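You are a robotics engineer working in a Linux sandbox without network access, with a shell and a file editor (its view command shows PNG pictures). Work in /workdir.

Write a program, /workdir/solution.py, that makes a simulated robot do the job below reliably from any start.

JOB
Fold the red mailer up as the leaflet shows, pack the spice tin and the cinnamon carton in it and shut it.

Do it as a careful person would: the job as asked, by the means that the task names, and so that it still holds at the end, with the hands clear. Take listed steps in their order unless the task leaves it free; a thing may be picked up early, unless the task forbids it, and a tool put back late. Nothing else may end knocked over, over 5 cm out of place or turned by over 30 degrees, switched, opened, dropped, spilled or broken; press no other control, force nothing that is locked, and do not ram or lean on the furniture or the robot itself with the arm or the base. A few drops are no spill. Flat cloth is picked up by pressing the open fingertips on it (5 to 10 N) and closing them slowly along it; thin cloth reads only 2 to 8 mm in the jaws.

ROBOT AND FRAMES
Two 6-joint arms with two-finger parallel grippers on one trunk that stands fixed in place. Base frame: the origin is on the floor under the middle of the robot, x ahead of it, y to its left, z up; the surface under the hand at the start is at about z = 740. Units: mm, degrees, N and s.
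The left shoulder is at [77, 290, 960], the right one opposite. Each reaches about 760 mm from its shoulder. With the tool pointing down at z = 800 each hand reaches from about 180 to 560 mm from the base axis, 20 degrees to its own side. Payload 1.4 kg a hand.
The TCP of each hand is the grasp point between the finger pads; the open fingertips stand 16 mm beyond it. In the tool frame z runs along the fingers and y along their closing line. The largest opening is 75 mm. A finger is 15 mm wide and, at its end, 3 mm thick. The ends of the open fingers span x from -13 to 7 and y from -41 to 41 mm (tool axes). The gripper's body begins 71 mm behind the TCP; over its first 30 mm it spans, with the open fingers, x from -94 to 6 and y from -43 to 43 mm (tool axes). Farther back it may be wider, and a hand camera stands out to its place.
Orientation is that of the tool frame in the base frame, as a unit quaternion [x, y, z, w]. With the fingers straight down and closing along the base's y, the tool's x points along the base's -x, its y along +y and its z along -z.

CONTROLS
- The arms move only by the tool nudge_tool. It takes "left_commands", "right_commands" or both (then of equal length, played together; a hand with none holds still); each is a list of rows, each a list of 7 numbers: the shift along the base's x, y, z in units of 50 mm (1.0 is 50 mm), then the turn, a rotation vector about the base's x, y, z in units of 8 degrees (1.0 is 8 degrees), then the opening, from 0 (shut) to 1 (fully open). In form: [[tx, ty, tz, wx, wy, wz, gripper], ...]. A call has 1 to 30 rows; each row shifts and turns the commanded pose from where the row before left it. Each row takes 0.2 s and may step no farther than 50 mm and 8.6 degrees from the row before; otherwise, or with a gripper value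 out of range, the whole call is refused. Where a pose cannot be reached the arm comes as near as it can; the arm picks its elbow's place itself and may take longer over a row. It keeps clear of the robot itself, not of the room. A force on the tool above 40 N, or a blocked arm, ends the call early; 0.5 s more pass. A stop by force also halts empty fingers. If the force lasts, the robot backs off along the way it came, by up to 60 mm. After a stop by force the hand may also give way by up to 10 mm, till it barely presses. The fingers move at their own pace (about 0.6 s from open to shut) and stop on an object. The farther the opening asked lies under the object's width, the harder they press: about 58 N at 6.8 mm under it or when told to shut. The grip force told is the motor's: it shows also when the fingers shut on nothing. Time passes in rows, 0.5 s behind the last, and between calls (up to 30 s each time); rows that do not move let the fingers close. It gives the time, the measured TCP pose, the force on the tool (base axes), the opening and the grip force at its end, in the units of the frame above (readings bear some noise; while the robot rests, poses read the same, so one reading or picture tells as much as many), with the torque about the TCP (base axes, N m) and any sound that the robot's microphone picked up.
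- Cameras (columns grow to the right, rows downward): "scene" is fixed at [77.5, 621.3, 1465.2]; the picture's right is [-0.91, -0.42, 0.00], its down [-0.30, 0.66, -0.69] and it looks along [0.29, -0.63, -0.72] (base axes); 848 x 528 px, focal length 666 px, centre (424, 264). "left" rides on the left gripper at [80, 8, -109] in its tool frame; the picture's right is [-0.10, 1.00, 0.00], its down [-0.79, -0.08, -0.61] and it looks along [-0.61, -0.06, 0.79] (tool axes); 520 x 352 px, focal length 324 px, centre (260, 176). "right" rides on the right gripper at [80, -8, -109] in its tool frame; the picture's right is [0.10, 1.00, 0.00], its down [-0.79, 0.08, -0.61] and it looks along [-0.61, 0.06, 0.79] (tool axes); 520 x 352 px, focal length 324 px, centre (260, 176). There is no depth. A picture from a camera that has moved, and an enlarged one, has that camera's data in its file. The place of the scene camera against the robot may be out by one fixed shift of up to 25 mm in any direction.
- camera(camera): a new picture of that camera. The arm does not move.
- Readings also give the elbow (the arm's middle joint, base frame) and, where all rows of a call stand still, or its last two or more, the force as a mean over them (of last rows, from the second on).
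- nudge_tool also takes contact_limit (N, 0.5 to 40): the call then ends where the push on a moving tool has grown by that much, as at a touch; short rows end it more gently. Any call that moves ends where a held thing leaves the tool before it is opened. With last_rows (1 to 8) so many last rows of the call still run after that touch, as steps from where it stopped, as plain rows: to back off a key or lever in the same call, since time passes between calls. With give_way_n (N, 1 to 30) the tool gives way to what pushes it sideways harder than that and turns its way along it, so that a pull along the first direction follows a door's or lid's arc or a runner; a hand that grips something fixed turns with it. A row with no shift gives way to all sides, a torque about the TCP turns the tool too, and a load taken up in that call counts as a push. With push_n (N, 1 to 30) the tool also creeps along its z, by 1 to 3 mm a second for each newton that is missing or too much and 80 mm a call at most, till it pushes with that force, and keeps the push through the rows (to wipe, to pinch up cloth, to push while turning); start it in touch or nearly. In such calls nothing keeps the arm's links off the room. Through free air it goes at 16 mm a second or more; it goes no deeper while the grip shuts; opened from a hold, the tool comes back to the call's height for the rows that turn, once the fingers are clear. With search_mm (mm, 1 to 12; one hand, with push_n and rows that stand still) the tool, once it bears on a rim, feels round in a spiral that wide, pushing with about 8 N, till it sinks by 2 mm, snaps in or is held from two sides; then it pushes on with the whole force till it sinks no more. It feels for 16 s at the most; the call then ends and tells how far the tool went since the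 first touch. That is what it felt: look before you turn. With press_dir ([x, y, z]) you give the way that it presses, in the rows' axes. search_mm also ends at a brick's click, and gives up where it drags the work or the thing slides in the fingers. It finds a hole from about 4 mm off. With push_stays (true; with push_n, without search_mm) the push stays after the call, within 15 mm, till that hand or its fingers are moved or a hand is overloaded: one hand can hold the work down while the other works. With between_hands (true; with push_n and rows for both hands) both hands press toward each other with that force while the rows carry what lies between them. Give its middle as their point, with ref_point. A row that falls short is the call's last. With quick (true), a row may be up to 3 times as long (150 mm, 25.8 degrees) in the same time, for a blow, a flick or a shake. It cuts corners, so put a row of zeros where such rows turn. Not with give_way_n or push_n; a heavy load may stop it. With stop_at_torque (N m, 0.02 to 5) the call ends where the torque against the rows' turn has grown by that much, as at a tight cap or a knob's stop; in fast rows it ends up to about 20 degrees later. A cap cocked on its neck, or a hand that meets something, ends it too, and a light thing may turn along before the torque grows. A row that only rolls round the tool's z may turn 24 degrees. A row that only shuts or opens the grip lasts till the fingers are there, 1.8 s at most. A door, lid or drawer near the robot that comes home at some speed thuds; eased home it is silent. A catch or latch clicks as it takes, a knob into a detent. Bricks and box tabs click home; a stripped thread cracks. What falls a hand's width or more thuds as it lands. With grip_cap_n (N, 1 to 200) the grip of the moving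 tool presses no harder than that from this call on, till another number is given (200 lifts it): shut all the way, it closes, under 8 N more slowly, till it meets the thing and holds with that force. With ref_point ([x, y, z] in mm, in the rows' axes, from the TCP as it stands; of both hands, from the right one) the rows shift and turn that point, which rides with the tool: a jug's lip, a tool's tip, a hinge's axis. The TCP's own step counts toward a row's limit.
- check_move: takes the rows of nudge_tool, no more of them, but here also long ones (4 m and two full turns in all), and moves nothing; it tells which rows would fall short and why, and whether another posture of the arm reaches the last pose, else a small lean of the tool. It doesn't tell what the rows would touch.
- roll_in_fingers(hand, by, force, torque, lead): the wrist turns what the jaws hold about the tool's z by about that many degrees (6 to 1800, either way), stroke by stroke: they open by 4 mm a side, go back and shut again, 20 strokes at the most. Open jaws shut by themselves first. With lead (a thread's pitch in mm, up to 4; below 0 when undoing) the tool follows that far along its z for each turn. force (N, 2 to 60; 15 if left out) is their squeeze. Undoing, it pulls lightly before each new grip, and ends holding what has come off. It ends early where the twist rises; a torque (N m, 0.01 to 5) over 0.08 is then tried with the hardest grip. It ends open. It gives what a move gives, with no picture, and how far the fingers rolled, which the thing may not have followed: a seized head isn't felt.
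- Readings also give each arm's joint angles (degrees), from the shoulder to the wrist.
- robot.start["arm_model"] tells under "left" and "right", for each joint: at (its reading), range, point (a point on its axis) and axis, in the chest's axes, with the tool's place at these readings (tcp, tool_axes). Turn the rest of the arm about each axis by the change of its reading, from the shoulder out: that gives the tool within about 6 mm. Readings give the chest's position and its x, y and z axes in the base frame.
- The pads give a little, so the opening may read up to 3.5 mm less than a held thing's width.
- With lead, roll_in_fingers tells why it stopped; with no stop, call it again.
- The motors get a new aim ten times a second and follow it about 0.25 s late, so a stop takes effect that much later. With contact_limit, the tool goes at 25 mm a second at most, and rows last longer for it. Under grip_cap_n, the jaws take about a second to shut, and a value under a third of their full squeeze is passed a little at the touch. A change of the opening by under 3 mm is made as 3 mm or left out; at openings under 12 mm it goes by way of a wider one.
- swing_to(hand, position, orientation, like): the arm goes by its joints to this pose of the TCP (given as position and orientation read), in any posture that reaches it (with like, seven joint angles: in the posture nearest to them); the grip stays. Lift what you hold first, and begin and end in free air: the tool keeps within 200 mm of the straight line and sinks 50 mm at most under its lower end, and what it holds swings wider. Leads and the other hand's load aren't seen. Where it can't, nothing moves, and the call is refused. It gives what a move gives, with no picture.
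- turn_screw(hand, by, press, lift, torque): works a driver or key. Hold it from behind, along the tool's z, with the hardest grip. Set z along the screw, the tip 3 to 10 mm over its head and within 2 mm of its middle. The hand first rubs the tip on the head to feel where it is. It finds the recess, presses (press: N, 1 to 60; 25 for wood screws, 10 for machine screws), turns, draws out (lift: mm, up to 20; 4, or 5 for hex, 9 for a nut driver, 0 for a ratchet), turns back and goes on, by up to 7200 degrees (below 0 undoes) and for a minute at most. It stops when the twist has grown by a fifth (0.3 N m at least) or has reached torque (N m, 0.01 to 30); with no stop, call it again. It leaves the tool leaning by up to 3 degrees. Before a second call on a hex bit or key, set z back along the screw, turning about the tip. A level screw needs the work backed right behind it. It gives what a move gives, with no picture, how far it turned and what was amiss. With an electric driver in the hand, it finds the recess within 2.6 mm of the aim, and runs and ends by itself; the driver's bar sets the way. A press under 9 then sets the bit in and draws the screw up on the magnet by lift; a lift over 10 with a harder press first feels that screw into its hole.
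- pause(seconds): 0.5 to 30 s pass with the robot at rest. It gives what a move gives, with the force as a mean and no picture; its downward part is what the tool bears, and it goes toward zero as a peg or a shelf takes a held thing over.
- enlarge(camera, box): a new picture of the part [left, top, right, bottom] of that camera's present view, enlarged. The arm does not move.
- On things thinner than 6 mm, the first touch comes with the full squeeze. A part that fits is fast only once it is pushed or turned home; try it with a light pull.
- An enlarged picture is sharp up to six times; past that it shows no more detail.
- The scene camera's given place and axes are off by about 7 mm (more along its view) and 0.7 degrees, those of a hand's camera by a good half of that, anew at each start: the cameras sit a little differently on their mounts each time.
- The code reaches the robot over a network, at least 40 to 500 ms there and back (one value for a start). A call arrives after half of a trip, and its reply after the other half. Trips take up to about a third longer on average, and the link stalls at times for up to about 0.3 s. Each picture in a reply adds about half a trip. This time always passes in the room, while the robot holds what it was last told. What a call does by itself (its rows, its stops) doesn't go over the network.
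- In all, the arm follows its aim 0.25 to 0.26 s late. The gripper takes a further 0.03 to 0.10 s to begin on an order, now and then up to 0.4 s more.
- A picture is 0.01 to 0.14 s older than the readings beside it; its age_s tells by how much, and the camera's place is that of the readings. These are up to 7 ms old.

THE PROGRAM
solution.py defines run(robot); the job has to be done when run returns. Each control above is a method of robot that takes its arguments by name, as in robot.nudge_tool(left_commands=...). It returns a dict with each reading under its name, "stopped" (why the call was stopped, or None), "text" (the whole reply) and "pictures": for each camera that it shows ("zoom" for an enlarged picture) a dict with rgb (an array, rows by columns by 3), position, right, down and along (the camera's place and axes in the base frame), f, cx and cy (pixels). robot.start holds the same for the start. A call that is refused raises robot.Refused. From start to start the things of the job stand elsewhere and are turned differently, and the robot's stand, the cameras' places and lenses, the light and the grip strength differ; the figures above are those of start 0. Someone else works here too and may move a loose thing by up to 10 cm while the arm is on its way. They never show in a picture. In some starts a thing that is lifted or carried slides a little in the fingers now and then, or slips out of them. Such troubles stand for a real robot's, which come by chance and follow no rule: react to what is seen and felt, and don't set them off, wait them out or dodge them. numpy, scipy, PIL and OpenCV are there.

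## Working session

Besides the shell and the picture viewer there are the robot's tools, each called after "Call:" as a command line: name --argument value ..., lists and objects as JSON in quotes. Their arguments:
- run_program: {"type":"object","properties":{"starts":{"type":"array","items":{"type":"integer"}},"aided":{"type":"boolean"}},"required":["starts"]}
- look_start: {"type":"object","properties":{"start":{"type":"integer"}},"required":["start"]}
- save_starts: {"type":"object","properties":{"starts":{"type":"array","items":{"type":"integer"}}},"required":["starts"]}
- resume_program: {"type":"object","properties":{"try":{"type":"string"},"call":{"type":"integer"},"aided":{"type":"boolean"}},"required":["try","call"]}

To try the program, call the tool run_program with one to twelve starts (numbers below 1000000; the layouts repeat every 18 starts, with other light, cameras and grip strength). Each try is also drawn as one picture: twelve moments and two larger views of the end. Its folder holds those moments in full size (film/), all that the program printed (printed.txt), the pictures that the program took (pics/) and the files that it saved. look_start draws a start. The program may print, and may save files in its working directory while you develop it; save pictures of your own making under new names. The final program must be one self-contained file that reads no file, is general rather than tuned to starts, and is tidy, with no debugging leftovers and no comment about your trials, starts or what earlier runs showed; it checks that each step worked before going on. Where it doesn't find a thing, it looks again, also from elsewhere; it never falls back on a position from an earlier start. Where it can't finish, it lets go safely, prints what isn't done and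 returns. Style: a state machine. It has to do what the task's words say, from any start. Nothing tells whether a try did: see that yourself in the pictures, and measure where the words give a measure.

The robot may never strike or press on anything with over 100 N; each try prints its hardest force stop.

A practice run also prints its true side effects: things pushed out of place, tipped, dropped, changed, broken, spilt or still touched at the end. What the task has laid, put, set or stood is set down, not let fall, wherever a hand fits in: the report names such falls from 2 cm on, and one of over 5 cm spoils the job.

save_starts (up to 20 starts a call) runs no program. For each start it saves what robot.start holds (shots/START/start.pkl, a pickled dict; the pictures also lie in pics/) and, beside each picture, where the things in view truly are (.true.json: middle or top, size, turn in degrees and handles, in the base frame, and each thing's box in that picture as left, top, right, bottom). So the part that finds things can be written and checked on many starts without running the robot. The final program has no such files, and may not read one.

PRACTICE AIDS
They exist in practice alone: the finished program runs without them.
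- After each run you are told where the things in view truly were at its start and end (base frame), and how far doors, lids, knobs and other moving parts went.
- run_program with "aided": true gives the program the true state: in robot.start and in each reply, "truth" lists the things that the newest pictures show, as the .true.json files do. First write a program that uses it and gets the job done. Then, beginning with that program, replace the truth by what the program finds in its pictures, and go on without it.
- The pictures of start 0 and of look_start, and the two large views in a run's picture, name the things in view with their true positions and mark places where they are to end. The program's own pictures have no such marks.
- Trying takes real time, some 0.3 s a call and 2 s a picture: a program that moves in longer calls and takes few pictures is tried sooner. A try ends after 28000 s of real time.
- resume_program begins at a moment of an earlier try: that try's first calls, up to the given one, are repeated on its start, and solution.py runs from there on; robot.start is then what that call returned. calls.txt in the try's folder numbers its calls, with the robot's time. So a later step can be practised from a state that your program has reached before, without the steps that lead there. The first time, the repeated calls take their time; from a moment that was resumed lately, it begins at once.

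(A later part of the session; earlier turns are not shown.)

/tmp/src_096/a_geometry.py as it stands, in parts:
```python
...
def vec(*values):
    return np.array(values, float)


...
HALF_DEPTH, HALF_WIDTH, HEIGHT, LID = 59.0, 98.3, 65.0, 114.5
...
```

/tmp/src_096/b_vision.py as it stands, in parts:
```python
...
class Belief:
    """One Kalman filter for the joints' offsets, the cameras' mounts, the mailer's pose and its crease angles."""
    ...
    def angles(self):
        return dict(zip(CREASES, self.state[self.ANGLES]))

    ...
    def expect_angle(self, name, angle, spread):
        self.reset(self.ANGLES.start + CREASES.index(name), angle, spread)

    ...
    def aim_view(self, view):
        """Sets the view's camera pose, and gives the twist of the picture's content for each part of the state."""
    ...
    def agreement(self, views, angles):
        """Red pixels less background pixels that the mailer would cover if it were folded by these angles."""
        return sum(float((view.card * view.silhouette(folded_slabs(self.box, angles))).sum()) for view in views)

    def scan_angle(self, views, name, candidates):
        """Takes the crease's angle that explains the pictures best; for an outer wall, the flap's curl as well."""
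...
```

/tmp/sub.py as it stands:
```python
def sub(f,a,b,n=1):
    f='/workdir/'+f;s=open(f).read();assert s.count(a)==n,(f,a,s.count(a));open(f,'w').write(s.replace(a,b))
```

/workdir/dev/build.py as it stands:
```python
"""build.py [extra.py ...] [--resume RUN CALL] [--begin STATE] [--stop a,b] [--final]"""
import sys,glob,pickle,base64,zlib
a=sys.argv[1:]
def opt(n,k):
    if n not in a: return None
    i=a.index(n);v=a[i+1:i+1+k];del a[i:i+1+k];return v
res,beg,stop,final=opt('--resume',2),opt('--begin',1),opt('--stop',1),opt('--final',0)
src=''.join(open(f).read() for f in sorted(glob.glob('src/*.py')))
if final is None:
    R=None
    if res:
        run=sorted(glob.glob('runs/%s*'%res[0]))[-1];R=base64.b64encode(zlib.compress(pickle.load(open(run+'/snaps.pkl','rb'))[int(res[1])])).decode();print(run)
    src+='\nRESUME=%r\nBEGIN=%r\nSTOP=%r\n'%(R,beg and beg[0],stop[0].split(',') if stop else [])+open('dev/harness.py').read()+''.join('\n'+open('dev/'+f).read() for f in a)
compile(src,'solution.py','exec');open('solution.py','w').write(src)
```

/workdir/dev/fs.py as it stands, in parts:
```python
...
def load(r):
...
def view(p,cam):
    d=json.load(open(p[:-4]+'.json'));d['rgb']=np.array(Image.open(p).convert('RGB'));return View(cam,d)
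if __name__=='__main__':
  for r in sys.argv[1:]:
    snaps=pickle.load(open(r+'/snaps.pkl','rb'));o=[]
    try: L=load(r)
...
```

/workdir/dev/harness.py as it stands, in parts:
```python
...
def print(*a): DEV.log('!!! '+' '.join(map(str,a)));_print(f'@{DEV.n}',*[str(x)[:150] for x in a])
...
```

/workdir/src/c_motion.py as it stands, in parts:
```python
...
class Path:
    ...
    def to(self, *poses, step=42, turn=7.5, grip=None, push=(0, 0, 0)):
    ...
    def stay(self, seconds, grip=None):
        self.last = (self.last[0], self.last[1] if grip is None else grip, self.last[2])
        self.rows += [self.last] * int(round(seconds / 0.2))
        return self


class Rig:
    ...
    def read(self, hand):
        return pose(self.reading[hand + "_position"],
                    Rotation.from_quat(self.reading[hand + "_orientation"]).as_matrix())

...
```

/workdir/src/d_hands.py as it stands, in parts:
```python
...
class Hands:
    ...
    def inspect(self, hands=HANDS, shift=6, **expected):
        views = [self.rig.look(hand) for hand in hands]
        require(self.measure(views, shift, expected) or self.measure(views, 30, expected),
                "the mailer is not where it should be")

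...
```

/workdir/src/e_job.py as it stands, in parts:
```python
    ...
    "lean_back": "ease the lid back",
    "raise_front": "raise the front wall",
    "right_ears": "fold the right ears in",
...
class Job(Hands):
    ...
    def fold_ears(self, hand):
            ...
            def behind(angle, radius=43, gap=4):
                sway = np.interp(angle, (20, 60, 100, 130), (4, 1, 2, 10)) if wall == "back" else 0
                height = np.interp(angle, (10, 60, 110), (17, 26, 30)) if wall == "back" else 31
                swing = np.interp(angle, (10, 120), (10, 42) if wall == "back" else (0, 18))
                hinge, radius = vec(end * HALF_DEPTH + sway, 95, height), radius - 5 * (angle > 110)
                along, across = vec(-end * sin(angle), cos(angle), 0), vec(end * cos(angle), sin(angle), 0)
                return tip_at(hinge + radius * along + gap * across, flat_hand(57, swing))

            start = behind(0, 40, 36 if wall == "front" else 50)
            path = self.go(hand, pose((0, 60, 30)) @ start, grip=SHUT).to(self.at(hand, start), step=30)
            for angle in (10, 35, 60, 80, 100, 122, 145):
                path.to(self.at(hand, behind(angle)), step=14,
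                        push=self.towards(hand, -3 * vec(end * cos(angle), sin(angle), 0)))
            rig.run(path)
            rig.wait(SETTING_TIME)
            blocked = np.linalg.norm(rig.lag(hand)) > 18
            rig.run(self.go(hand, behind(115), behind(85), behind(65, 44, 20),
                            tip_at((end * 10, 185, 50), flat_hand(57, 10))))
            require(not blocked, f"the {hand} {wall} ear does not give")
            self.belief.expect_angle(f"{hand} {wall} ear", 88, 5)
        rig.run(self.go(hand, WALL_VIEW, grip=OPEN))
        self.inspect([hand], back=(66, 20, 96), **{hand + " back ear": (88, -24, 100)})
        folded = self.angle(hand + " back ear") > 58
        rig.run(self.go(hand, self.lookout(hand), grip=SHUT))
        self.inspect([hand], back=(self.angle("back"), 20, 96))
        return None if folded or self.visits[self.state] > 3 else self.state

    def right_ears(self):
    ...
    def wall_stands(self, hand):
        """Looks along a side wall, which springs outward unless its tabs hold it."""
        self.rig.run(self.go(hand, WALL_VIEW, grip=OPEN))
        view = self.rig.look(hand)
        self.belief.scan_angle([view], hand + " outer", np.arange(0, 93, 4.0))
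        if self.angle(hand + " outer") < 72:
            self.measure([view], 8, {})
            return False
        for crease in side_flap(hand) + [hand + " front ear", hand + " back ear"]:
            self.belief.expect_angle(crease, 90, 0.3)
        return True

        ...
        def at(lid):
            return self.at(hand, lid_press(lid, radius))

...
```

```bash
cd /workdir && cat > /tmp/q.py <<'E'
import sys; runs=sys.argv[1:]
exec(open('dev/fs.py').read().split("if __name__")[0])
for r in runs:
    try: snaps=pickle.load(open(r+'/snaps.pkl','rb'));L=load(r)
    except Exception as e: continue
    o=[]
    for i,(n,cam,prev,state,st,p) in enumerate(L):
        if state=='raise_front' and prev=='raise_front' and cam=='right' or (state.endswith('_ears') and n in snaps):
            if n not in snaps: continue
            b=Belief.__new__(Belief);b.__dict__.update(pickle.loads(snaps[n])['belief'])
            v=view(p,cam);b.aim_view(v);name=cam+' front ear'
            s=[b.agreement([v],{**b.angles,name:a}) for a in (-8,0,8,16,88)]
            b.expect_angle(name,88,5);b.scan_angle([v],name,np.arange(-8,101,4.))
            o.append(f"{cam[0]} true {st.get(cam[0].upper()+'FE',0)} d={[int(x-s[-1]) for x in s[:-1]]} ->{b.angles[name]:.0f}")
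    print(r[5:],' | '.join(o).replace(', ',','))
E
python3 /tmp/q.py runs/09[2457]_* runs/08[5-9]_* 2>&1 | tail -70
```

```text
092_start108 r true 0 d=[156,654,571,214] ->4 | r true 92 d=[-1463,-1052,-578,-219] ->88 | l true 95 d=[-1393,-991,-527,-179] ->88
092_start110 r true 0 d=[244,708,593,240] ->4 | r true 92 d=[-1391,-981,-524,-176] ->88 | l true 91 d=[-1342,-950,-513,-176] ->88
092_start112 r true 0 d=[388,901,714,321] ->4 | r true 93 d=[-1498,-1072,-589,-207] ->88 | l true 94 d=[-1452,-1065,-608,-243] ->88
092_start115 r true 0 d=[404,882,799,422] ->4 | r true 91 d=[-1425,-1016,-549,-197] ->88 | l true 92 d=[-1388,-999,-560,-208] ->88
092_start116 r true 0 d=[63,533,426,118] ->4 | r true 92 d=[-1418,-1026,-569,-209] ->88 | l true 94 d=[-1406,-998,-535,-183] ->88
092_start117 r true 0 d=[568,1038,1013,633] ->4 | r true 91 d=[-1491,-1075,-602,-227] ->88 | l true 89 d=[-1384,-974,-495,-154] ->88
092_start118 r true 0 d=[612,1067,906,513] ->4 | r true 92 d=[-1427,-1027,-554,-195] ->88 | l true 91 d=[-1488,-1070,-589,-218] ->88
092_start120 r true 0 d=[241,709,536,196] ->4 | r true 91 d=[-1329,-926,-478,-153] ->88 | l true 90 d=[-1438,-1027,-566,-202] ->88
092_start121 r true 0 d=[212,723,542,185] ->4 | r true 89 d=[-1458,-1022,-542,-177] ->88 | l true 93 d=[-1438,-1028,-566,-206] ->88
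092_start123 r true 0 d=[626,1113,1066,653] ->4 | r true 89 d=[-1495,-1086,-608,-235] ->88 | l true 93 d=[-1480,-1071,-594,-223] ->88
092_start124 r true -1 d=[267,745,559,215] ->4 | r true 92 d=[-1477,-1066,-588,-221] ->88 | l true 91 d=[-1418,-1031,-572,-214] ->88
092_start125 r true 0 d=[746,1196,964,561] ->4 | r true 91 d=[-1432,-1029,-562,-203] ->88 | l true 92 d=[-1449,-1043,-580,-221] ->88
094_start127 r true 0 d=[415,897,831,453] ->4 | r true 90 d=[-1408,-1016,-553,-203] ->88 | l true 89 d=[-1592,-1166,-671,-286] ->88
094_start128 r true 0 d=[77,551,497,166] ->4 | r true 89 d=[-1478,-1065,-585,-216] ->88 | l true 90 d=[-1459,-1065,-580,-222] ->88
094_start129 r true 0 d=[368,843,590,240] ->0 | r true 94 d=[-1426,-1012,-556,-201] ->88 | l true 96 d=[-1462,-1051,-579,-201] ->88
094_start131 r true 0 d=[645,1149,941,521] ->4 | r true 91 d=[-1439,-1027,-557,-193] ->88 | l true 93 d=[-1472,-1079,-614,-246] ->88
094_start132 r true 0 d=[478,945,787,404] ->4 | r true 90 d=[-1376,-971,-507,-159] ->88 | l true 95 d=[-1477,-1052,-553,-185] ->88
094_start137 r true -2 d=[197,645,394,99] ->0 | r true 92 d=[-1347,-968,-527,-189] ->88 | l true 91 d=[-1504,-1088,-626,-244] ->88
094_start140 r true 0 d=[509,991,977,577] ->4 | r true 88 d=[-1510,-1104,-632,-251] ->88 | l true 92 d=[-1383,-989,-525,-180] ->88
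094_start142 r true 0 d=[62,522,486,166] ->4 | r true 92 d=[-1428,-1040,-592,-229] ->88 | l true 90 d=[-1514,-1096,-618,-247] ->88
094_start143 r true 0 d=[650,1117,901,513] ->4 | r true 91 d=[-1424,-1021,-570,-214] ->88 | l true 91 d=[-1472,-1064,-593,-228] ->88
094_start146 r true 0 d=[117,574,462,142] ->4 | r true 90 d=[-1354,-963,-510,-171] ->88 | l true 91 d=[-1366,-973,-534,-183] ->88
094_start148 r true 0 d=[459,964,805,424] ->4 | r true 95 d=[-1526,-1100,-612,-229] ->88 | l true 93 d=[-1352,-985,-552,-207] ->88
094_start154 r true 0 d=[518,951,877,504] ->4 | r true 90 d=[-1401,-1005,-570,-230] ->88 | l true 89 d=[-1560,-1152,-653,-267] ->88
097_start209 r true 0 d=[-1,444,291,31] ->4 | r true 86 d=[-1345,-942,-495,-149] ->88 | l true 92 d=[-1405,-1014,-533,-182] ->88
087_start72 
087_start73 r true 0 d=[49,550,509,168] ->4 | r true 91 d=[-1402,-986,-525,-176] ->88 | l true 90 d=[-1349,-953,-500,-167] ->88
087_start74 r true 2 d=[-51,429,455,140] ->4 | r true 90 d=[-1333,-928,-475,-139] ->88 | l true 93 d=[-1396,-1000,-541,-191] ->88
087_start75 r true 2 d=[139,610,488,151] ->4 | r true 92 d=[-1340,-932,-476,-141] ->88 | l true 96 d=[-1361,-957,-493,-144] ->88 | l true 97 d=[-1406,-1007,-548,-193] ->88
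087_start77 
087_start78 r true 0 d=[245,731,729,372] ->4 | r true 85 d=[-1419,-1006,-536,-182] ->88 | l true 92 d=[-1460,-1030,-557,-189] ->88
087_start79 
087_start83 r true -1 d=[21,511,431,117] ->4 | r true 92 d=[-1352,-954,-498,-159] ->88 | l true 89 d=[-1349,-919,-444,-108] ->88
087_start84 r true -1 d=[152,613,452,141] ->4 | r true 93 d=[-1347,-945,-489,-154] ->88 | l true 91 d=[-1447,-1019,-537,-169] ->88
087_start86 r true -2 d=[292,765,766,387] ->4 | r true 89 d=[-1397,-984,-516,-157] ->88 | l true 94 d=[-1314,-922,-475,-139] ->88
087_start87 r true 0 d=[351,832,809,442] ->4 | r true 90 d=[-1366,-966,-508,-157] ->88 | l true 90 d=[-1465,-1037,-555,-185] ->88
087_start89 
088_start72 r true 0 d=[48,540,572,221] ->4 | r true 93 d=[-1385,-972,-496,-146] ->88 | l true 94 d=[-1328,-946,-514,-171] ->88
088_start76 r true -2 d=[278,756,643,292] ->4 | r true 94 d=[-1314,-936,-496,-160] ->88 | l true 94 d=[-1425,-1012,-552,-196] ->88
088_start77 r true 0 d=[620,1094,1014,631] ->4 | r true 89 d=[-1337,-925,-466,-129] ->88 | l true 95 d=[-1440,-1007,-525,-171] ->88
088_start79 r true 1 d=[313,789,819,437] ->4 | r true 92 d=[-1453,-1022,-546,-185] ->88 | l true 92 d=[-1371,-967,-490,-150] ->88
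088_start80 r true 0 d=[-20,447,479,156] ->4 | r true 92 d=[-1470,-1052,-566,-198] ->88 | l true 91 d=[-1484,-1070,-589,-214] ->88
088_start81 r true -1 d=[529,1039,973,576] ->4 | r true 91 d=[-1403,-1002,-528,-174] ->88 | l true 92 d=[-1325,-921,-476,-142] ->88
088_start82 r true 0 d=[585,1066,941,549] ->4 | r true 94 d=[-1352,-951,-512,-173] ->88 | l true 91 d=[-1429,-992,-515,-150] ->88
088_start85 r true 0 d=[17,516,460,125] ->4 | r true 91 d=[-1346,-912,-433,-101] ->88 | l true 95 d=[-1420,-992,-511,-160] ->88
088_start88 r true -1 d=[241,672,352,66] ->0 | r true 92 d=[-1343,-951,-506,-164] ->88 | l true 93 d=[-1401,-987,-529,-181] ->88
088_start89 
089_start101 r true -2 d=[323,813,456,120] ->0 | r true 93 d=[-1416,-992,-520,-165] ->88 | l true 94 d=[-1335,-936,-479,-144] ->88
089_start103 r true 0 d=[79,554,603,263] ->4 | r true 86 d=[-1462,-1056,-577,-211] ->88 | l true 95 d=[-1332,-931,-475,-141] ->88
089_start104 r true 0 d=[397,892,872,481] ->4 | r true 90 d=[-1464,-1048,-570,-202] ->88 | l true 92 d=[-1362,-962,-503,-162] ->88
089_start107 r true 0 d=[595,1112,995,570] ->4 | r true 94 d=[-1530,-1102,-611,-228] ->88 | l true 93 d=[-1347,-953,-498,-156] ->88
089_start90 r true 1 d=[68,567,474,130] ->4 | r true 90 d=[-1363,-933,-455,-116] ->88 | l true 93 d=[-1475,-1048,-558,-185] ->88
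089_start91 r true 0 d=[491,978,773,394] ->4 | r true 91 d=[-1347,-954,-498,-165] ->88 | l true 92 d=[-1261,-851,-415,-96] ->88
089_start92 r true 0 d=[124,590,418,116] ->4 | r true 90 d=[-1374,-994,-555,-200] ->88 | l true 92 d=[-1403,-1000,-529,-174] ->88
089_start93 r true 0 d=[111,546,414,109] ->4 | r true 91 d=[-1178,-790,-359,-68] ->88 | l true 93 d=[-1438,-1022,-570,-200] ->88
089_start94 r true 0 d=[319,803,668,312] ->4 | r true 93 d=[-1430,-1008,-535,-177] ->88 | l true 92 d=[-1397,-979,-517,-168] ->88
089_start95 r true 0 d=[627,1097,1106,703] ->4 | r true 90 d=[-1447,-1017,-543,-179] ->88 | l true 92 d=[-1341,-934,-485,-152] ->88
089_start96 r true -1 d=[499,968,870,502] ->4 | r true 91 d=[-1394,-999,-542,-191] ->88 | l true 91 d=[-1449,-1041,-564,-197] ->88
089_start99 r true -1 d=[323,785,736,395] ->4 | r true 91 d=[-1290,-887,-439,-117] ->88 | l true 88 d=[-1301,-904,-461,-134] ->88
```

```bash
cd /workdir && python3 - <<'E'
exec(open('/tmp/sub.py').read())
sub('src/e_job.py','''                hinge, radius = vec(end * HALF_DEPTH + sway, 95, height), radius - 5 * (angle > 110)
''','''                hinge = vec(end * HALF_DEPTH + sway, 95, height)
                radius -= 5 * (angle > 110 or (angle < 20 and wall == "front"))
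''')
sub('src/e_job.py','''.to(self.at(hand, start), step=30)
            for angle in (10, 35''','''.to(self.at(hand, start), step=30).stay(0.4)
            for angle in (10, 35''')
sub('src/e_job.py','''        self.inspect([hand], back=(self.angle("back"), 20, 96))
        return None if folded or self.visits[self.state] > 3 else self.state
''','''        self.inspect([hand], back=(self.angle("back"), 20, 96), **{hand + " front ear": (88, -8, 100)})
        return None if self.angle(hand + " front ear") > 58 and (folded or self.visits[self.state] > 3) else self.state
''')
E
sed -n 276,318p src/e_job.py; awk 'length>120{print FILENAME": "FNR}' src/*.py; sed -n 330,511p src/d_hands.py
```

```text
    def fold_ears(self, hand):
        """A fingertip bends both ears of one side well past square."""
        rig = self.rig
        self.hold_front(OTHER[hand])
        if self.angle("back") < 52:
            self.prop_back(hand, 3)
        for wall, end in (("front", -1), ("back", 1)):
            if self.angle(f"{hand} {wall} ear") > 58:
                continue

            def behind(angle, radius=43, gap=4):
                sway = np.interp(angle, (20, 60, 100, 130), (4, 1, 2, 10)) if wall == "back" else 0
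                height = np.interp(angle, (10, 60, 110), (17, 26, 30)) if wall == "back" else 31
                swing = np.interp(angle, (10, 120), (10, 42) if wall == "back" else (0, 18))
                hinge = vec(end * HALF_DEPTH + sway, 95, height)
                radius -= 5 * (angle > 110 or (angle < 20 and wall == "front"))
                along, across = vec(-end * sin(angle), cos(angle), 0), vec(end * cos(angle), sin(angle), 0)
                return tip_at(hinge + radius * along + gap * across, flat_hand(57, swing))

            start = behind(0, 40, 36 if wall == "front" else 50)
            path = self.go(hand, pose((0, 60, 30)) @ start, grip=SHUT).to(self.at(hand, start), step=30).stay(0.4)
            for angle in (10, 35, 60, 80, 100, 122, 145):
                path.to(self.at(hand, behind(angle)), step=14,
                        push=self.towards(hand, -3 * vec(end * cos(angle), sin(angle), 0)))
            rig.run(path)
            rig.wait(SETTING_TIME)
            blocked = np.linalg.norm(rig.lag(hand)) > 18
            rig.run(self.go(hand, behind(115), behind(85), behind(65, 44, 20),
                            tip_at((end * 10, 185, 50), flat_hand(57, 10))))
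            require(not blocked, f"the {hand} {wall} ear does not give")
            self.belief.expect_angle(f"{hand} {wall} ear", 88, 5)
        rig.run(self.go(hand, WALL_VIEW, grip=OPEN))
        self.inspect([hand], back=(66, 20, 96), **{hand + " back ear": (88, -24, 100)})
        folded = self.angle(hand + " back ear") > 58
        rig.run(self.go(hand, self.lookout(hand), grip=SHUT))
        self.inspect([hand], back=(self.angle("back"), 20, 96), **{hand + " front ear": (88, -8, 100)})
        return None if self.angle(hand + " front ear") > 58 and (folded or self.visits[self.state] > 3) else self.state

    def right_ears(self):
        return self.fold_ears("right")

    def left_ears(self):

        def pinching(angle, opening):
            return trim @ self.at(hand, rocked(angle, opening))

        def settle(first):
            """Rocks the hand from this angle until the pinning finger takes the load from the one on the table."""
            rig.run(rig.path(hand).to(raised(pinching(first, OPEN), 10), step=8)
                    .to(raised(pinching(first, OPEN), 3), step=5))
            for angle in np.arange(first, 2.5):
                rig.run(rig.path(hand).to(pinching(angle, OPEN), step=5, push=down(12)).stay(0.2))
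                if np.cross(self.towards(hand, outward), Z) @ rig.reading[hand + "_ft_torque"] < -0.1:
                    break
            return settle(first - 4) if angle == first > -12 else angle

        most = next((a for a in range(most, 16, -4) if self.room(hand, rocked(a)) > 5), 16)
        rig.run(self.go(hand, raised(rocked(0), 100), raised(rocked(0), 60), grip=OPEN))
        self.inspect([hand], 8)
        level = -2
        for attempt in range(5):
            if self.angle(flap) > (7 if attempt else 14):
                return
            rig.run(self.go(hand, raised(rocked(level - 3), 14), step=25))
            trim = pose(rig.lag(hand) * (1, 1, 0))
            level = settle(level - 3.5)
            for start, angle in ((level - 0.5, 20), (level, most)):
                rig.try_run(rig.path(hand).to(pinching(start, OPEN), push=down(18))
                            .to(pinching(start, bite), push=down(18), grip=bite - 3)
                            .stay(0.6).stay(1.0, grip=bite - 22), grip_cap_n=11)
                rig.try_run(rig.path(hand).to(pinching(start + 4, bite), push=down(18), turn=2)
                            .to(pinching(angle, bite - angle / 8), push=down(18)).stay(0.2))
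                rig.try_run(rig.path(hand).stay(0.4, grip=OPEN).to(pinching(angle / 2, OPEN), push=down(6)))
            rig.run(self.rise(hand, 15).to(self.at(hand, raised(rocked(0), 60))), grip_cap_n=200)
            self.inspect([hand], 4, **{flap: (9, 0, 60)})
        require(self.angle(flap) > 7, f"the {flap} does not come off the table")

    def take_wing(self, hand, beside):
        """Pinches a wing of the upright lid, while the other hand plays the path beside."""
        hold = self.wing_hold(self.angle("back"), min(self.angle(hand + " wing"), 20))
        self.rig.run(self.go(hand, pose((-50, 30, 0)) @ backed(hold, 60), backed(hold, 60), grip=OPEN), beside)
        self.rig.run(self.go(hand, hold, step=25).stay(1.0, grip=SHUT))
        require(self.has_card(hand), "the lid's wing is not in the jaws")

    def wing_hold(self, back, wing):
        poses = panel_poses({"back": back, "lid": self.angle("lid"), "left wing": wing})
        return poses["left wing"] @ tip_at((188, 108, CARD / 2), rot(Y, 90) @ edge_hand(50))

    def leave_wing(self, hand, hold):
        outside = backed(hold, 60)
        self.rig.run(self.rig.path(hand).stay(0.4, grip=OPEN)
                     .to(self.at(hand, outside), self.at(hand, pose((-60, 30, 0)) @ outside)))

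    # ------------------------------------------------------------ the packs

    def stand_by(self, hand):
        return self.swing(hand, pose((350, SIGN[hand] * 270, 930), flat_hand(0, -SIGN[hand] * 45)), grip=OPEN)

    def in_mailer(self, place):
        """A pack's place in the mailer's frame."""
        u, v, _ = apply(inv(self.belief.box), (*place[:2], TABLE))
        return vec(u, v, (place[2] - self.belief.place[2]) % 180)

    def is_inside(self, place):
        u, v, _ = self.in_mailer(place)
        return self.is_box and -HALF_DEPTH - 12 < u < 2 * HALF_DEPTH and abs(v) < HALF_WIDTH + 12

    def grip_for(self, hand, place):
        """How best to take a pack: the place with its heading turned to suit the wrist, the lean, and the room left."""
        def ease(option):
            hold = laid(option[0]) @ grasp(option[1])
            return min(self.ease(hand, hold, raised(hold, 45)), self.gap(hand, backed(hold, 45)) / 2, 12 + option[1])

        options = [(vec(*place[:2], place[2] + turn), lean) for lean in (14, 22, 8, 30, 0, -10) for turn in (0, 180)]
        best = easiest(options, ease)
        return (*best, ease(best))

    def close_look(self, hand, ware, place, aside):
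        """Gives what a hand's camera sees of the pack from over a place, or from this far aside to shift any glare."""
        if self.is_inside(place):
            self.take_lookouts()
            self.inspect([hand], 12)
            self.rig.run(self.go(hand, *[tip_at((-22, v, 145), edge_hand(1, 7)) for v in (170, 52)]))
            view = self.rig.look(hand)
            self.rig.run(self.go(hand, tip_at((-22, 170, 145), edge_hand(1, 7)), self.lookout(hand)))
            require(self.measure([view], 6, {}) or self.measure([view], 30, {}), "the mailer has moved")
            return ware.sight(view, inside=True)
        turned, lean, _ = self.grip_for(hand, place)
        headings = (turned[2], bearing(hand, place), bearing(hand, place) - SIGN[hand] * 60)
        viewpoints = [laid((*place[:2], heading)) @ grasp(tilt) @ pose((back, aside, -105))
                      for back in (50, 100, 150) for heading in headings for tilt in (min(lean, 14), 20, -10)]
        viewpoint = easiest(viewpoints, lambda T: min(room(hand, T), self.gap(hand, T) / 3), 6)
        self.rig.run(self.swing(hand, viewpoint, grip=OPEN))
        return ware.sight(self.rig.look(hand))

    def clues(self, ware):
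        """Places where the pack may be: where it was last, then what ever more pictures show."""
        if ware.name in self.last_seen:
            yield self.belief.place if ware.name in self.set_in else self.last_seen[ware.name]
        for viewpoint in ((330, 330), (340, 200, 50), (290, 150, -20), (300, 400, -50)):
            views = self.overview(*viewpoint) + [self.rig.look("scene")]
            for place, _ in sorted((ware.sight(view) for view in views), key=lambda sighting: sighting[1]):
                if place is not None:
                    yield place

    def find(self, ware):
        """The pack's place as a hand's camera sees it from close by, and that hand."""
        for place in self.clues(ware):
            for aside, tolerance in ((0, 2.5), (40, 3), (-40, 4.5)):
                if not (170 < place[0] < 760 and abs(place[1]) < 680):
                    break
                aim, hand = place, nearer_hand(place)
                place, misfit = self.close_look(hand, ware, aim, aside)
                if place is None:
                    break
                fits = misfit < tolerance * (2.4 if self.is_inside(place) else 1)
                if fits and np.linalg.norm((place - aim)[:2]) < 45:
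                    self.last_seen[ware.name] = place
                    return place, hand
        raise Snag(f"the {ware.name} is nowhere to be seen")

    def rake(self, hand, place):
        """Presses shut fingertips on a pack that is hard to get at and draws it clear. Gives its new place."""
        way = unit(vec(360, SIGN[hand] * 360, place[2]) - place)
        distance = easiest(range(30, 121, 15), lambda far: self.grip_for(hand, place + far * way)[2], 14)
        rotations = [rot(Z, bearing(hand, place)) @ rot(Y, -lean) @ flat_hand(0, -SIGN[hand] * roll)
                     for roll in (90, 135, 45, 0) for lean in (20, 35, 50, 60, 0)]
        touches = [tip_at((*place[:2], TABLE + Ware.THICK), rotation) for rotation in rotations]
        touch = easiest(touches, lambda T: self.ease(hand, T, raised(T, 40), pose(distance * way) @ T))
        drawn = pose(distance * way) @ touch
        self.rig.run(self.swing(hand, raised(touch, 40), grip=SHUT)
                     .to(raised(touch, 8), step=15).to(touch, step=4, push=down(5))
                     .to(drawn, step=8, push=down(5) + 2 * way).stay(0.2).to(raised(drawn, 50), step=15))
        return place + distance * way

    def fetch(self, ware):
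        """Finds a pack and draws it clear if it lies too far out or too near the box. Gives its place and the hand."""
        for _ in range(4):
            place, hand = self.find(ware)
            if place[0] < 310 or self.is_inside(place) or self.grip_for(hand, place)[2] > 4:
                return place, hand
            self.last_seen[ware.name] = self.rake(hand, place)
        raise Snag(f"the {ware.name} is out of reach")

    def has_ware(self, hand, ware):
        return abs(self.rig.width(hand) - ware.width) < 7

    def take(self, hand, ware, hold, opening=OPEN):
        """Shuts the jaws on a pack at this pose of the base frame and lifts it a little."""
        rig = self.rig
        self.set_in.discard(ware.name)
        rig.run(self.swing(hand, backed(hold, 45), grip=opening).to(hold, step=10))
        require(rig.lag(hand)[2] > -5, f"a finger came down on the {ware.name}")
        rig.run(rig.path(hand).stay(1.4, grip=SHUT), grip_cap_n=20)
        self.load = (hand, ware, hold)
        self.carry(rig.path(hand).to(raised(hold, 22), step=10))

    def carry(self, path):
        hand, ware, _ = self.load
        try:
            self.rig.run(path, carrying=True)
        finally:
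            tool = self.rig.tool(hand)
            self.last_seen[ware.name] = vec(*tool[:2, 3], np.degrees(np.arctan2(-tool[0, 1], tool[1, 1])))
        require(self.has_ware(hand, ware), f"the {ware.name} is not in the jaws")

    def set_down(self, T, spread):
        """Lowers the pack until it bears, opens the jaws by this much and draws them out along the fingers."""
        rig, (hand, ware, _) = self.rig, self.load
        self.carry(rig.path(hand).to(T, step=5, push=down(3)).stay(0.4))
        require(rig.lag(hand)[2] > -16, f"the {ware.name} came down on something")
        self.load = None
        rig.run(rig.path(hand).stay(0.8, grip=rig.width(hand) + spread)
                .to(backed(T, 25), step=8).to(backed(T, 70), step=15), grip_cap_n=200)

    def put_back(self):
        """Returns a pack that is still in the jaws to where it was taken from."""
        if self.load and self.has_ware(*self.load[:2]):
            hand, _, hold = self.load
            self.rig.relax(hand, SHUT)
            over = [raised(T, TABLE + 115 - T[2, 3]) for T in (self.rig.tool(hand), hold)]
            self.carry(self.rig.path(hand).to(*over, raised(hold, 12), step=20))
            self.set_down(hold, 12)
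        self.load = None
```

```bash
cd /workdir && python3 dev/build.py
```

```text
(no output)
```

Call:
run_program --starts '[212,213,214,215,216,217,218,219,220,221,222,227]' --aided true

```text
start 212: the program ran to its end; ended at 861 s after 373 calls; force stops 0; side effects: none; picture: runs/099_start212/film.png
truly, at the start (base frame, mm): red mailer middle [305.0, -51.0, 741.0], turned -110.0 degrees; spice tin middle [480.0, 305.0, 750.0], turned -11.0 degrees; red mailer inside top [309.0, -52.0, 743.0], turned -110.0 degrees; cinnamon carton middle [300.0, -414.0, 750.0], turned -62.0 degrees; red mailer left wall top middle [362.0, 106.0, 741.0], turned to 0.0 degrees (shut 90.0, open 0.0); red mailer left outer wall middle [350.0, 72.0, 741.0], turned to -0.0 degrees (shut 90.0, open 0.0); red mailer left front ear middle [261.0, 94.0, 741.0], turned to -0.0 degrees (shut 90.0, open 0.0); red mailer left inner wall middle [374.0, 139.0, 741.0], turned to 0.0 degrees (shut 90.0, open 0.0); red mailer left back ear middle [431.0, 33.0, 741.0], turned to 0.0 degrees (shut 90.0, open 0.0); red mailer front wall middle [219.0, -20.0, 741.0], turned to 0.0 degrees (shut 90.0, open 0.0); red mailer right outer wall middle [261.0, -174.0, 741.0], turned to -0.0 degrees (shut 90.0, open 0.0); red mailer right wall top middle [249.0, -208.0, 741.0], turned to 0.0 degrees (shut 90.0, open 0.0); red mailer right inner wall middle [237.0, -241.0, 741.0], turned to 0.0 degrees (shut 90.0, open 0.0); red mailer right back ear middle [349.0, -196.0, 741.0], turned to 0.0 degrees (shut 90.0, open 0.0); red mailer back wall middle [391.0, -82.0, 741.0], turned to -0.0 degrees (shut 90.0, open 0.0); red mailer right front ear middle [179.0,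 -134.0, 741.0], turned to -0.0 degrees (shut 90.0, open 0.0)
truly, at the end (base frame, mm): red mailer left wall top middle [390.0, 82.0, 807.0], turned to 89.5 degrees (shut 90.0, open 0.0); red mailer right wall top middle [394.0, -108.0, 807.0], turned to 89.8 degrees (shut 90.0, open 0.0); red mailer left lid wing middle [391.0, 72.0, 780.0], turned to 95.5 degrees (shut 90.0, open 0.0); red mailer left outer wall middle [390.0, 85.0, 774.0], turned to 89.6 degrees (shut 90.0, open 0.0); red mailer right lid wing middle [395.0, -98.0, 780.0], turned to 95.5 degrees (shut 90.0, open 0.0); red mailer left inner wall middle [390.0, 78.0, 775.0], turned to 89.9 degrees (shut 90.0, open 0.0); red mailer right outer wall middle [394.0, -112.0, 774.0], turned to 89.6 degrees (shut 90.0, open 0.0); red mailer right inner wall middle [394.0, -104.0, 775.0], turned to 89.6 degrees (shut 90.0, open 0.0); red mailer lid middle [392.0, -13.0, 804.0], turned to 91.1 degrees (shut 90.0, open 0.0); red mailer back wall middle [450.0, -12.0, 774.0], turned to 91.2 degrees (shut 90.0, open 0.0); red mailer tuck flap middle [336.0, -14.0, 773.0], turned to 88.5 degrees (shut 90.0, open 0.0); red mailer front wall middle [333.0, -14.0, 774.0], turned to 89.2 degrees (shut 90.0, open 0.0); leaflet middle [732.0, -12.0, 873.0], turned -91.0 degrees
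truly, parts that move: red mailer left wall top turns from 90 (shut) to 0 (open) degrees: 0 at the start, -0.6 to 98.8 on the way, 89.5 at the end; red mailer left outer wall turns from 90 (shut) to 0 (open) degrees: -0 at the start, -0 to 90.5 on the way, 89.6 at the end; red mailer left front ear turns from 90 (shut) to 0 (open) degrees: -0 at the start, -0 to 156.6 on the way, 89.5 at the end; red mailer left inner wall turns from 90 (shut) to 0 (open) degrees: 0 at the start, 0 to 109.7 on the way, 89.9 at the end; red mailer left back ear turns from 90 (shut) to 0 (open) degrees: 0 at the start, -26.4 to 148.1 on the way, 89.5 at the end; red mailer front wall turns from 90 (shut) to 0 (open) degrees: 0 at the start, 0 to 103.4 on the way, 89.2 at the end; red mailer right outer wall turns from 90 (shut) to 0 (open) degrees: -0 at the start, -0 to 90.4 on the way, 89.6 at the end; red mailer right wall top turns from 90 (shut) to 0 (open) degrees: 0 at the start, 0 to 99.7 on the way, 89.8 at the end
@373 The mailer is folded, packed and shut.
again {'centre': 3}

start 213: the program ran to its end; ended at 704 s after 347 calls; force stops 0; side effects: none; picture: runs/099_start213/film.png
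truly, at the start (base frame, mm): red mailer middle [335.0, 3.0, 741.0], turned -110.0 degrees; spice tin middle [456.0, 318.0, 750.0], turned 62.0 degrees; red mailer inside top [339.0, 2.0, 743.0], turned -110.0 degrees; cinnamon carton middle [412.0, -337.0, 750.0], turned 138.0 degrees; red mailer right outer wall middle [290.0, -120.0, 741.0], turned to -0.0 degrees (shut 90.0, open 0.0); red mailer right wall top middle [277.0, -153.0, 741.0], turned to 0.0 degrees (shut 90.0, open 0.0); red mailer left front ear middle [293.0, 148.0, 741.0], turned to -0.0 degrees (shut 90.0, open 0.0); red mailer right back ear middle [378.0, -142.0, 741.0], turned to 0.0 degrees (shut 90.0, open 0.0); red mailer left outer wall middle [381.0, 126.0, 741.0], turned to -0.0 degrees (shut 90.0, open 0.0); red mailer right inner wall middle [265.0, -186.0, 741.0], turned to 0.0 degrees (shut 90.0, open 0.0); red mailer front wall middle [250.0, 35.0, 741.0], turned to 0.0 degrees (shut 90.0, open 0.0); red mailer left wall top middle [393.0, 160.0, 741.0], turned to 0.0 degrees (shut 90.0, open 0.0); red mailer right front ear middle [209.0, -79.0, 741.0], turned to -0.0 degrees (shut 90.0, open 0.0); red mailer left inner wall middle [405.0, 193.0, 741.0], turned to 0.0 degrees (shut 90.0, open 0.0); red mailer back wall middle [421.0, -28.0, 741.0], turned to -0.0 degrees (shut 90.0, open 0.0); red mailer left back ear middle [462.0, 86.0, 741.0], turned to 0.0 degrees (shut 90.0, open 0.0)
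truly, at the end (base frame, mm): red mailer left wall top middle [394.0, 84.0, 807.0], turned to 89.6 degrees (shut 90.0, open 0.0); red mailer right wall top middle [395.0, -106.0, 807.0], turned to 89.4 degrees (shut 90.0, open 0.0); red mailer left lid wing middle [395.0, 74.0, 780.0], turned to 94.3 degrees (shut 90.0, open 0.0); red mailer left outer wall middle [394.0, 88.0, 774.0], turned to 89.6 degrees (shut 90.0, open 0.0); red mailer left inner wall middle [394.0, 80.0, 775.0], turned to 89.7 degrees (shut 90.0, open 0.0); red mailer right lid wing middle [396.0, -96.0, 780.0], turned to 94.6 degrees (shut 90.0, open 0.0); red mailer right outer wall middle [395.0, -110.0, 774.0], turned to 89.6 degrees (shut 90.0, open 0.0); red mailer right inner wall middle [395.0, -102.0, 775.0], turned to 90.0 degrees (shut 90.0, open 0.0); red mailer lid middle [395.0, -11.0, 804.0], turned to 91.3 degrees (shut 90.0, open 0.0); red mailer back wall middle [453.0, -11.0, 774.0], turned to 91.0 degrees (shut 90.0, open 0.0); red mailer tuck flap middle [338.0, -11.0, 773.0], turned to 88.3 degrees (shut 90.0, open 0.0); red mailer front wall middle [335.0, -11.0, 774.0], turned to 89.3 degrees (shut 90.0, open 0.0); leaflet middle [781.0, 0.0, 873.0], turned -90.0 degrees
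truly, parts that move: red mailer right outer wall turns from 90 (shut) to 0 (open) degrees: -0 at the start, -0 to 90.4 on the way, 89.6 at the end; red mailer right wall top turns from 90 (shut) to 0 (open) degrees: 0 at the start, 0 to 98.3 on the way, 89.4 at the end; red mailer left front ear turns from 90 (shut) to 0 (open) degrees: -0 at the start, -0 to 158.9 on the way, 89.5 at the end; red mailer right back ear turns from 90 (shut) to 0 (open) degrees: 0 at the start, -23.8 to 139 on the way, 89.5 at the end; red mailer left outer wall turns from 90 (shut) to 0 (open) degrees: -0 at the start, -0.3 to 90.5 on the way, 89.6 at the end; red mailer right inner wall turns from 90 (shut) to 0 (open) degrees: 0 at the start, -0.1 to 109.7 on the way, 90 at the end; red mailer front wall turns from 90 (shut) to 0 (open) degrees: 0 at the start, 0 to 102.6 on the way, 89.3 at the end; red mailer left wall top turns from 90 (shut) to 0 (open) degrees: 0 at the start, -0.7 to 98.2 on the way, 89.6 at the end
@347 The mailer is folded, packed and shut.
again {'centre': 3}

start 214: the program ran to its end; ended at 812 s after 372 calls; force stops 0; side effects: none; picture: runs/099_start214/film.png
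truly, at the start (base frame, mm): red mailer middle [279.0, 127.0, 741.0], turned -56.0 degrees; spice tin middle [430.0, 529.0, 750.0], turned -48.0 degrees; red mailer inside top [282.0, 129.0, 743.0], turned -56.0 degrees; cinnamon carton middle [241.0, -218.0, 750.0], turned -167.0 degrees; red mailer right front ear middle [272.0, -24.0, 741.0], turned to -0.0 degrees (shut 90.0, open 0.0); red mailer right outer wall middle [352.0, 18.0, 741.0], turned to -0.0 degrees (shut 90.0, open 0.0); red mailer right wall top middle [372.0, -12.0, 741.0], turned to 0.0 degrees (shut 90.0, open 0.0); red mailer front wall middle [203.0, 76.0, 741.0], turned to 0.0 degrees (shut 90.0, open 0.0); red mailer right inner wall middle [392.0, -41.0, 741.0], turned to 0.0 degrees (shut 90.0, open 0.0); red mailer right back ear middle [422.0, 76.0, 741.0], turned to 0.0 degrees (shut 90.0, open 0.0); red mailer back wall middle [355.0, 178.0, 741.0], turned to -0.0 degrees (shut 90.0, open 0.0); red mailer left outer wall middle [206.0, 235.0, 741.0], turned to -0.0 degrees (shut 90.0, open 0.0); red mailer right lid wing middle [492.0, 136.0, 741.0], turned to 0.0 degrees (shut 90.0, open 0.0); red mailer left inner wall middle [166.0, 294.0, 741.0], turned to 0.0 degrees (shut 90.0, open 0.0); red mailer lid middle [430.0, 228.0, 741.0], turned to -0.0 degrees (shut 90.0, open 0.0); red mailer left back ear middle [286.0, 277.0, 741.0], turned to 0.0 degrees (shut 90.0, open 0.0)
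truly, at the end (base frame, mm): red mailer left wall top middle [384.0, 85.0, 807.0], turned to 88.6 degrees (shut 90.0, open 0.0); red mailer right wall top middle [374.0, -106.0, 807.0], turned to 89.0 degrees (shut 90.0, open 0.0); red mailer left lid wing middle [384.0, 74.0, 780.0], turned to 94.5 degrees (shut 90.0, open 0.0); red mailer left outer wall middle [384.0, 88.0, 774.0], turned to 89.6 degrees (shut 90.0, open 0.0); red mailer left inner wall middle [384.0, 81.0, 775.0], turned to 90.8 degrees (shut 90.0, open 0.0); red mailer right lid wing middle [375.0, -95.0, 780.0], turned to 94.9 degrees (shut 90.0, open 0.0); red mailer right outer wall middle [374.0, -109.0, 774.0], turned to 89.6 degrees (shut 90.0, open 0.0); red mailer right inner wall middle [374.0, -102.0, 775.0], turned to 90.3 degrees (shut 90.0, open 0.0); red mailer lid middle [379.0, -11.0, 804.0], turned to 91.1 degrees (shut 90.0, open 0.0); red mailer back wall middle [437.0, -14.0, 774.0], turned to 91.2 degrees (shut 90.0, open 0.0); red mailer tuck flap middle [323.0, -7.0, 773.0], turned to 88.5 degrees (shut 90.0, open 0.0); red mailer front wall middle [320.0, -7.0, 774.0], turned to 89.2 degrees (shut 90.0, open 0.0); leaflet middle [728.0, 121.0, 873.0], turned -92.0 degrees
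truly, parts that move: red mailer right front ear turns from 90 (shut) to 0 (open) degrees: -0 at the start, -0 to 152 on the way, 89.5 at the end; red mailer right outer wall turns from 90 (shut) to 0 (open) degrees: -0 at the start, -0 to 90.5 on the way, 89.6 at the end; red mailer right wall top turns from 90 (shut) to 0 (open) degrees: 0 at the start, -0.5 to 99.5 on the way, 89 at the end; red mailer front wall turns from 90 (shut) to 0 (open) degrees: 0 at the start, 0 to 101.7 on the way, 89.2 at the end; red mailer right inner wall turns from 90 (shut) to 0 (open) degrees: 0 at the start, 0 to 104.1 on the way, 90.3 at the end; red mailer right back ear turns from 90 (shut) to 0 (open) degrees: 0 at the start, -25.2 to 137.5 on the way, 89.5 at the end; red mailer back wall turns from 90 (shut) to 0 (open) degrees: -0 at the start, -0.1 to 146.7 on the way, 91.2 at the end; red mailer left outer wall turns from 90 (shut) to 0 (open) degrees: -0 at the start, -0 to 90.6 on the way, 89.6 at the end
@372 The mailer is folded, packed and shut.
again {'centre': 3}

start 215: the program ran to its end; ended at 782 s after 346 calls; force stops 0; side effects: none; picture: runs/099_start215/film.png
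truly, at the start (base frame, mm): red mailer middle [380.0, -160.0, 741.0], turned -94.0 degrees; spice tin middle [325.0, 228.0, 750.0], turned -57.0 degrees; red mailer inside top [384.0, -161.0, 743.0], turned -94.0 degrees; cinnamon carton middle [441.0, -566.0, 750.0], turned -82.0 degrees; red mailer left front ear middle [298.0, -34.0, 741.0], turned to -0.0 degrees (shut 90.0, open 0.0); red mailer left outer wall middle [389.0, -30.0, 741.0], turned to -0.0 degrees (shut 90.0, open 0.0); red mailer left wall top middle [391.0, 6.0, 741.0], turned to 0.0 degrees (shut 90.0, open 0.0); red mailer left inner wall middle [393.0, 41.0, 741.0], turned to 0.0 degrees (shut 90.0, open 0.0); red mailer front wall middle [289.0, -155.0, 741.0], turned to 0.0 degrees (shut 90.0, open 0.0); red mailer right front ear middle [283.0, -276.0, 741.0], turned to -0.0 degrees (shut 90.0, open 0.0); red mailer left back ear middle [478.0, -45.0, 741.0], turned to 0.0 degrees (shut 90.0, open 0.0); red mailer right wall top middle [370.0, -327.0, 741.0], turned to 0.0 degrees (shut 90.0, open 0.0); red mailer right inner wall middle [368.0, -362.0, 741.0], turned to 0.0 degrees (shut 90.0, open 0.0); red mailer right outer wall middle [372.0, -291.0, 741.0], turned to -0.0 degrees (shut 90.0, open 0.0); red mailer back wall middle [472.0, -166.0, 741.0], turned to -0.0 degrees (shut 90.0, open 0.0); red mailer right back ear middle [463.0, -287.0, 741.0], turned to 0.0 degrees (shut 90.0, open 0.0)
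truly, at the end (base frame, mm): red mailer left wall top middle [362.0, 88.0, 807.0], turned to 88.9 degrees (shut 90.0, open 0.0); red mailer right wall top middle [375.0, -102.0, 807.0], turned to 88.5 degrees (shut 90.0, open 0.0); red mailer left lid wing middle [364.0, 77.0, 780.0], turned to 96.0 degrees (shut 90.0, open 0.0); red mailer left outer wall middle [362.0, 91.0, 774.0], turned to 89.6 degrees (shut 90.0, open 0.0); red mailer right lid wing middle [375.0, -92.0, 780.0], turned to 95.5 degrees (shut 90.0, open 0.0); red mailer left inner wall middle [363.0, 84.0, 775.0], turned to 90.4 degrees (shut 90.0, open 0.0); red mailer right outer wall middle [375.0, -106.0, 774.0], turned to 89.6 degrees (shut 90.0, open 0.0); red mailer right inner wall middle [375.0, -99.0, 775.0], turned to 90.9 degrees (shut 90.0, open 0.0); red mailer lid middle [369.0, -7.0, 804.0], turned to 91.3 degrees (shut 90.0, open 0.0); red mailer back wall middle [427.0, -4.0, 774.0], turned to 91.0 degrees (shut 90.0, open 0.0); red mailer tuck flap middle [312.0, -11.0, 773.0], turned to 88.3 degrees (shut 90.0, open 0.0); red mailer front wall middle [309.0, -11.0, 774.0], turned to 89.3 degrees (shut 90.0, open 0.0); leaflet middle [780.0, -81.0, 873.0], turned -92.0 degrees
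truly, parts that move: red mailer left front ear turns from 90 (shut) to 0 (open) degrees: -0 at the start, -0 to 158.5 on the way, 89.5 at the end; red mailer left outer wall turns from 90 (shut) to 0 (open) degrees: -0 at the start, -0.1 to 90.5 on the way, 89.6 at the end; red mailer left wall top turns from 90 (shut) to 0 (open) degrees: 0 at the start, -0.7 to 97.7 on the way, 88.9 at the end; red mailer left inner wall turns from 90 (shut) to 0 (open) degrees: 0 at the start, 0 to 108.5 on the way, 90.4 at the end; red mailer front wall turns from 90 (shut) to 0 (open) degrees: 0 at the start, 0 to 104.6 on the way, 89.3 at the end; red mailer right front ear turns from 90 (shut) to 0 (open) degrees: -0 at the start, -1.3 to 161.5 on the way, 89.5 at the end; red mailer left back ear turns from 90 (shut) to 0 (open) degrees: 0 at the start, -35.9 to 143.2 on the way, 89.5 at the end; red mailer right wall top turns from 90 (shut) to 0 (open) degrees: 0 at the start, 0 to 98.6 on the way, 88.5 at the end
@346 The mailer is folded, packed and shut.
again {'centre': 3}

start 216: the program ran to its end; ended at 816 s after 404 calls; force stops 1, the hardest at 40 N; side effects: none; picture: runs/099_start216/film.png
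truly, at the start (base frame, mm): red mailer middle [329.0, -13.0, 741.0], turned -80.0 degrees; spice tin middle [394.0, 370.0, 750.0], turned -121.0 degrees; red mailer inside top [333.0, -12.0, 743.0], turned -80.0 degrees; cinnamon carton middle [460.0, -387.0, 750.0], turned -71.0 degrees; red mailer left wall top middle [301.0, 152.0, 741.0], turned to 0.0 degrees (shut 90.0, open 0.0); red mailer left inner wall middle [295.0, 186.0, 741.0], turned to 0.0 degrees (shut 90.0, open 0.0); red mailer left back ear middle [398.0, 122.0, 741.0], turned to 0.0 degrees (shut 90.0, open 0.0); red mailer left outer wall middle [307.0, 116.0, 741.0], turned to -0.0 degrees (shut 90.0, open 0.0); red mailer right outer wall middle [351.0, -142.0, 741.0], turned to -0.0 degrees (shut 90.0, open 0.0); red mailer right front ear middle [260.0, -148.0, 741.0], turned to -0.0 degrees (shut 90.0, open 0.0); red mailer right wall top middle [357.0, -177.0, 741.0], turned to 0.0 degrees (shut 90.0, open 0.0); red mailer left lid wing middle [490.0, 127.0, 741.0], turned to 0.0 degrees (shut 90.0, open 0.0); red mailer right inner wall middle [363.0, -212.0, 741.0], turned to 0.0 degrees (shut 90.0, open 0.0); red mailer left front ear middle [220.0, 92.0, 741.0], turned to -0.0 degrees (shut 90.0, open 0.0); red mailer front wall middle [239.0, -28.0, 741.0], turned to 0.0 degrees (shut 90.0, open 0.0); red mailer right back ear middle [438.0, -117.0, 741.0], turned to 0.0 degrees (shut 90.0, open 0.0)
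truly, at the end (base frame, mm): red mailer left wall top middle [400.0, 91.0, 807.0], turned to 89.0 degrees (shut 90.0, open 0.0); red mailer right wall top middle [397.0, -99.0, 806.0], turned to 90.5 degrees (shut 90.0, open 0.0); red mailer left lid wing middle [400.0, 81.0, 780.0], turned to 95.3 degrees (shut 90.0, open 0.0); red mailer left outer wall middle [400.0, 95.0, 774.0], turned to 89.6 degrees (shut 90.0, open 0.0); red mailer left inner wall middle [400.0, 88.0, 775.0], turned to 90.4 degrees (shut 90.0, open 0.0); red mailer right lid wing middle [398.0, -89.0, 780.0], turned to 94.3 degrees (shut 90.0, open 0.0); red mailer right outer wall middle [397.0, -102.0, 774.0], turned to 89.6 degrees (shut 90.0, open 0.0); red mailer right inner wall middle [397.0, -95.0, 774.0], turned to 88.9 degrees (shut 90.0, open 0.0); red mailer lid middle [399.0, -4.0, 804.0], turned to 91.2 degrees (shut 90.0, open 0.0); red mailer back wall middle [457.0, -5.0, 774.0], turned to 91.1 degrees (shut 90.0, open 0.0); red mailer tuck flap middle [342.0, -3.0, 773.0], turned to 88.4 degrees (shut 90.0, open 0.0); red mailer front wall middle [339.0, -3.0, 774.0], turned to 89.3 degrees (shut 90.0, open 0.0); leaflet middle [731.0, 0.0, 873.0], turned -90.0 degrees
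truly, parts that move: red mailer left wall top turns from 90 (shut) to 0 (open) degrees: 0 at the start, 0 to 99.1 on the way, 89 at the end; red mailer left inner wall turns from 90 (shut) to 0 (open) degrees: 0 at the start, 0 to 110.6 on the way, 90.4 at the end; red mailer left back ear turns from 90 (shut) to 0 (open) degrees: 0 at the start, -32.5 to 148.3 on the way, 89.5 at the end; red mailer left outer wall turns from 90 (shut) to 0 (open) degrees: -0 at the start, -0 to 90.4 on the way, 89.6 at the end; red mailer right outer wall turns from 90 (shut) to 0 (open) degrees: -0 at the start, -0.3 to 90.4 on the way, 89.6 at the end; red mailer right front ear turns from 90 (shut) to 0 (open) degrees: -0 at the start, -0 to 151.2 on the way, 89.5 at the end; red mailer right wall top turns from 90 (shut) to 0 (open) degrees: 0 at the start, -0.5 to 98.6 on the way, 90.5 at the end; red mailer left lid wing turns from 90 (shut) to 0 (open) degrees: 0 at the start, 0 to 166.8 on the way, 95.3 at the end
@240 Could not pack the cinnamon carton: the cinnamon carton is not in the jaws
@263 Could not pack the cinnamon carton: a move ended early: stopped in row 3 (right hand): the held thing left the tool; the commanded pose is now the mea
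@404 The mailer is folded, packed and shut.
again {'left_wall': 2, 'pack_carton': 4}

start 217: the program ran to its end; ended at 841 s after 367 calls; force stops 0; side effects: none; picture: runs/099_start217/film.png
truly, at the start (base frame, mm): red mailer middle [302.0, -53.0, 741.0], turned -106.0 degrees; spice tin middle [483.0, 158.0, 750.0], turned -15.0 degrees; red mailer inside top [306.0, -55.0, 743.0], turned -106.0 degrees; cinnamon carton middle [423.0, -343.0, 750.0], turned -88.0 degrees; red mailer right back ear middle [355.0, -195.0, 741.0], turned to 0.0 degrees (shut 90.0, open 0.0); red mailer right lid wing middle [446.0, -211.0, 741.0], turned to 0.0 degrees (shut 90.0, open 0.0); red mailer right wall top middle [256.0, -214.0, 741.0], turned to 0.0 degrees (shut 90.0, open 0.0); red mailer right inner wall middle [246.0, -248.0, 741.0], turned to 0.0 degrees (shut 90.0, open 0.0); red mailer right outer wall middle [266.0, -179.0, 741.0], turned to -0.0 degrees (shut 90.0, open 0.0); red mailer back wall middle [390.0, -79.0, 741.0], turned to -0.0 degrees (shut 90.0, open 0.0); red mailer lid middle [477.0, -104.0, 741.0], turned to -0.0 degrees (shut 90.0, open 0.0); red mailer right front ear middle [182.0, -145.0, 741.0], turned to -0.0 degrees (shut 90.0, open 0.0); red mailer tuck flap middle [559.0, -128.0, 741.0], turned to -0.0 degrees (shut 90.0, open 0.0); red mailer front wall middle [215.0, -28.0, 741.0], turned to 0.0 degrees (shut 90.0, open 0.0); red mailer left lid wing middle [508.0, 3.0, 741.0], turned to 0.0 degrees (shut 90.0, open 0.0); red mailer left back ear middle [423.0, 38.0, 741.0], turned to 0.0 degrees (shut 90.0, open 0.0)
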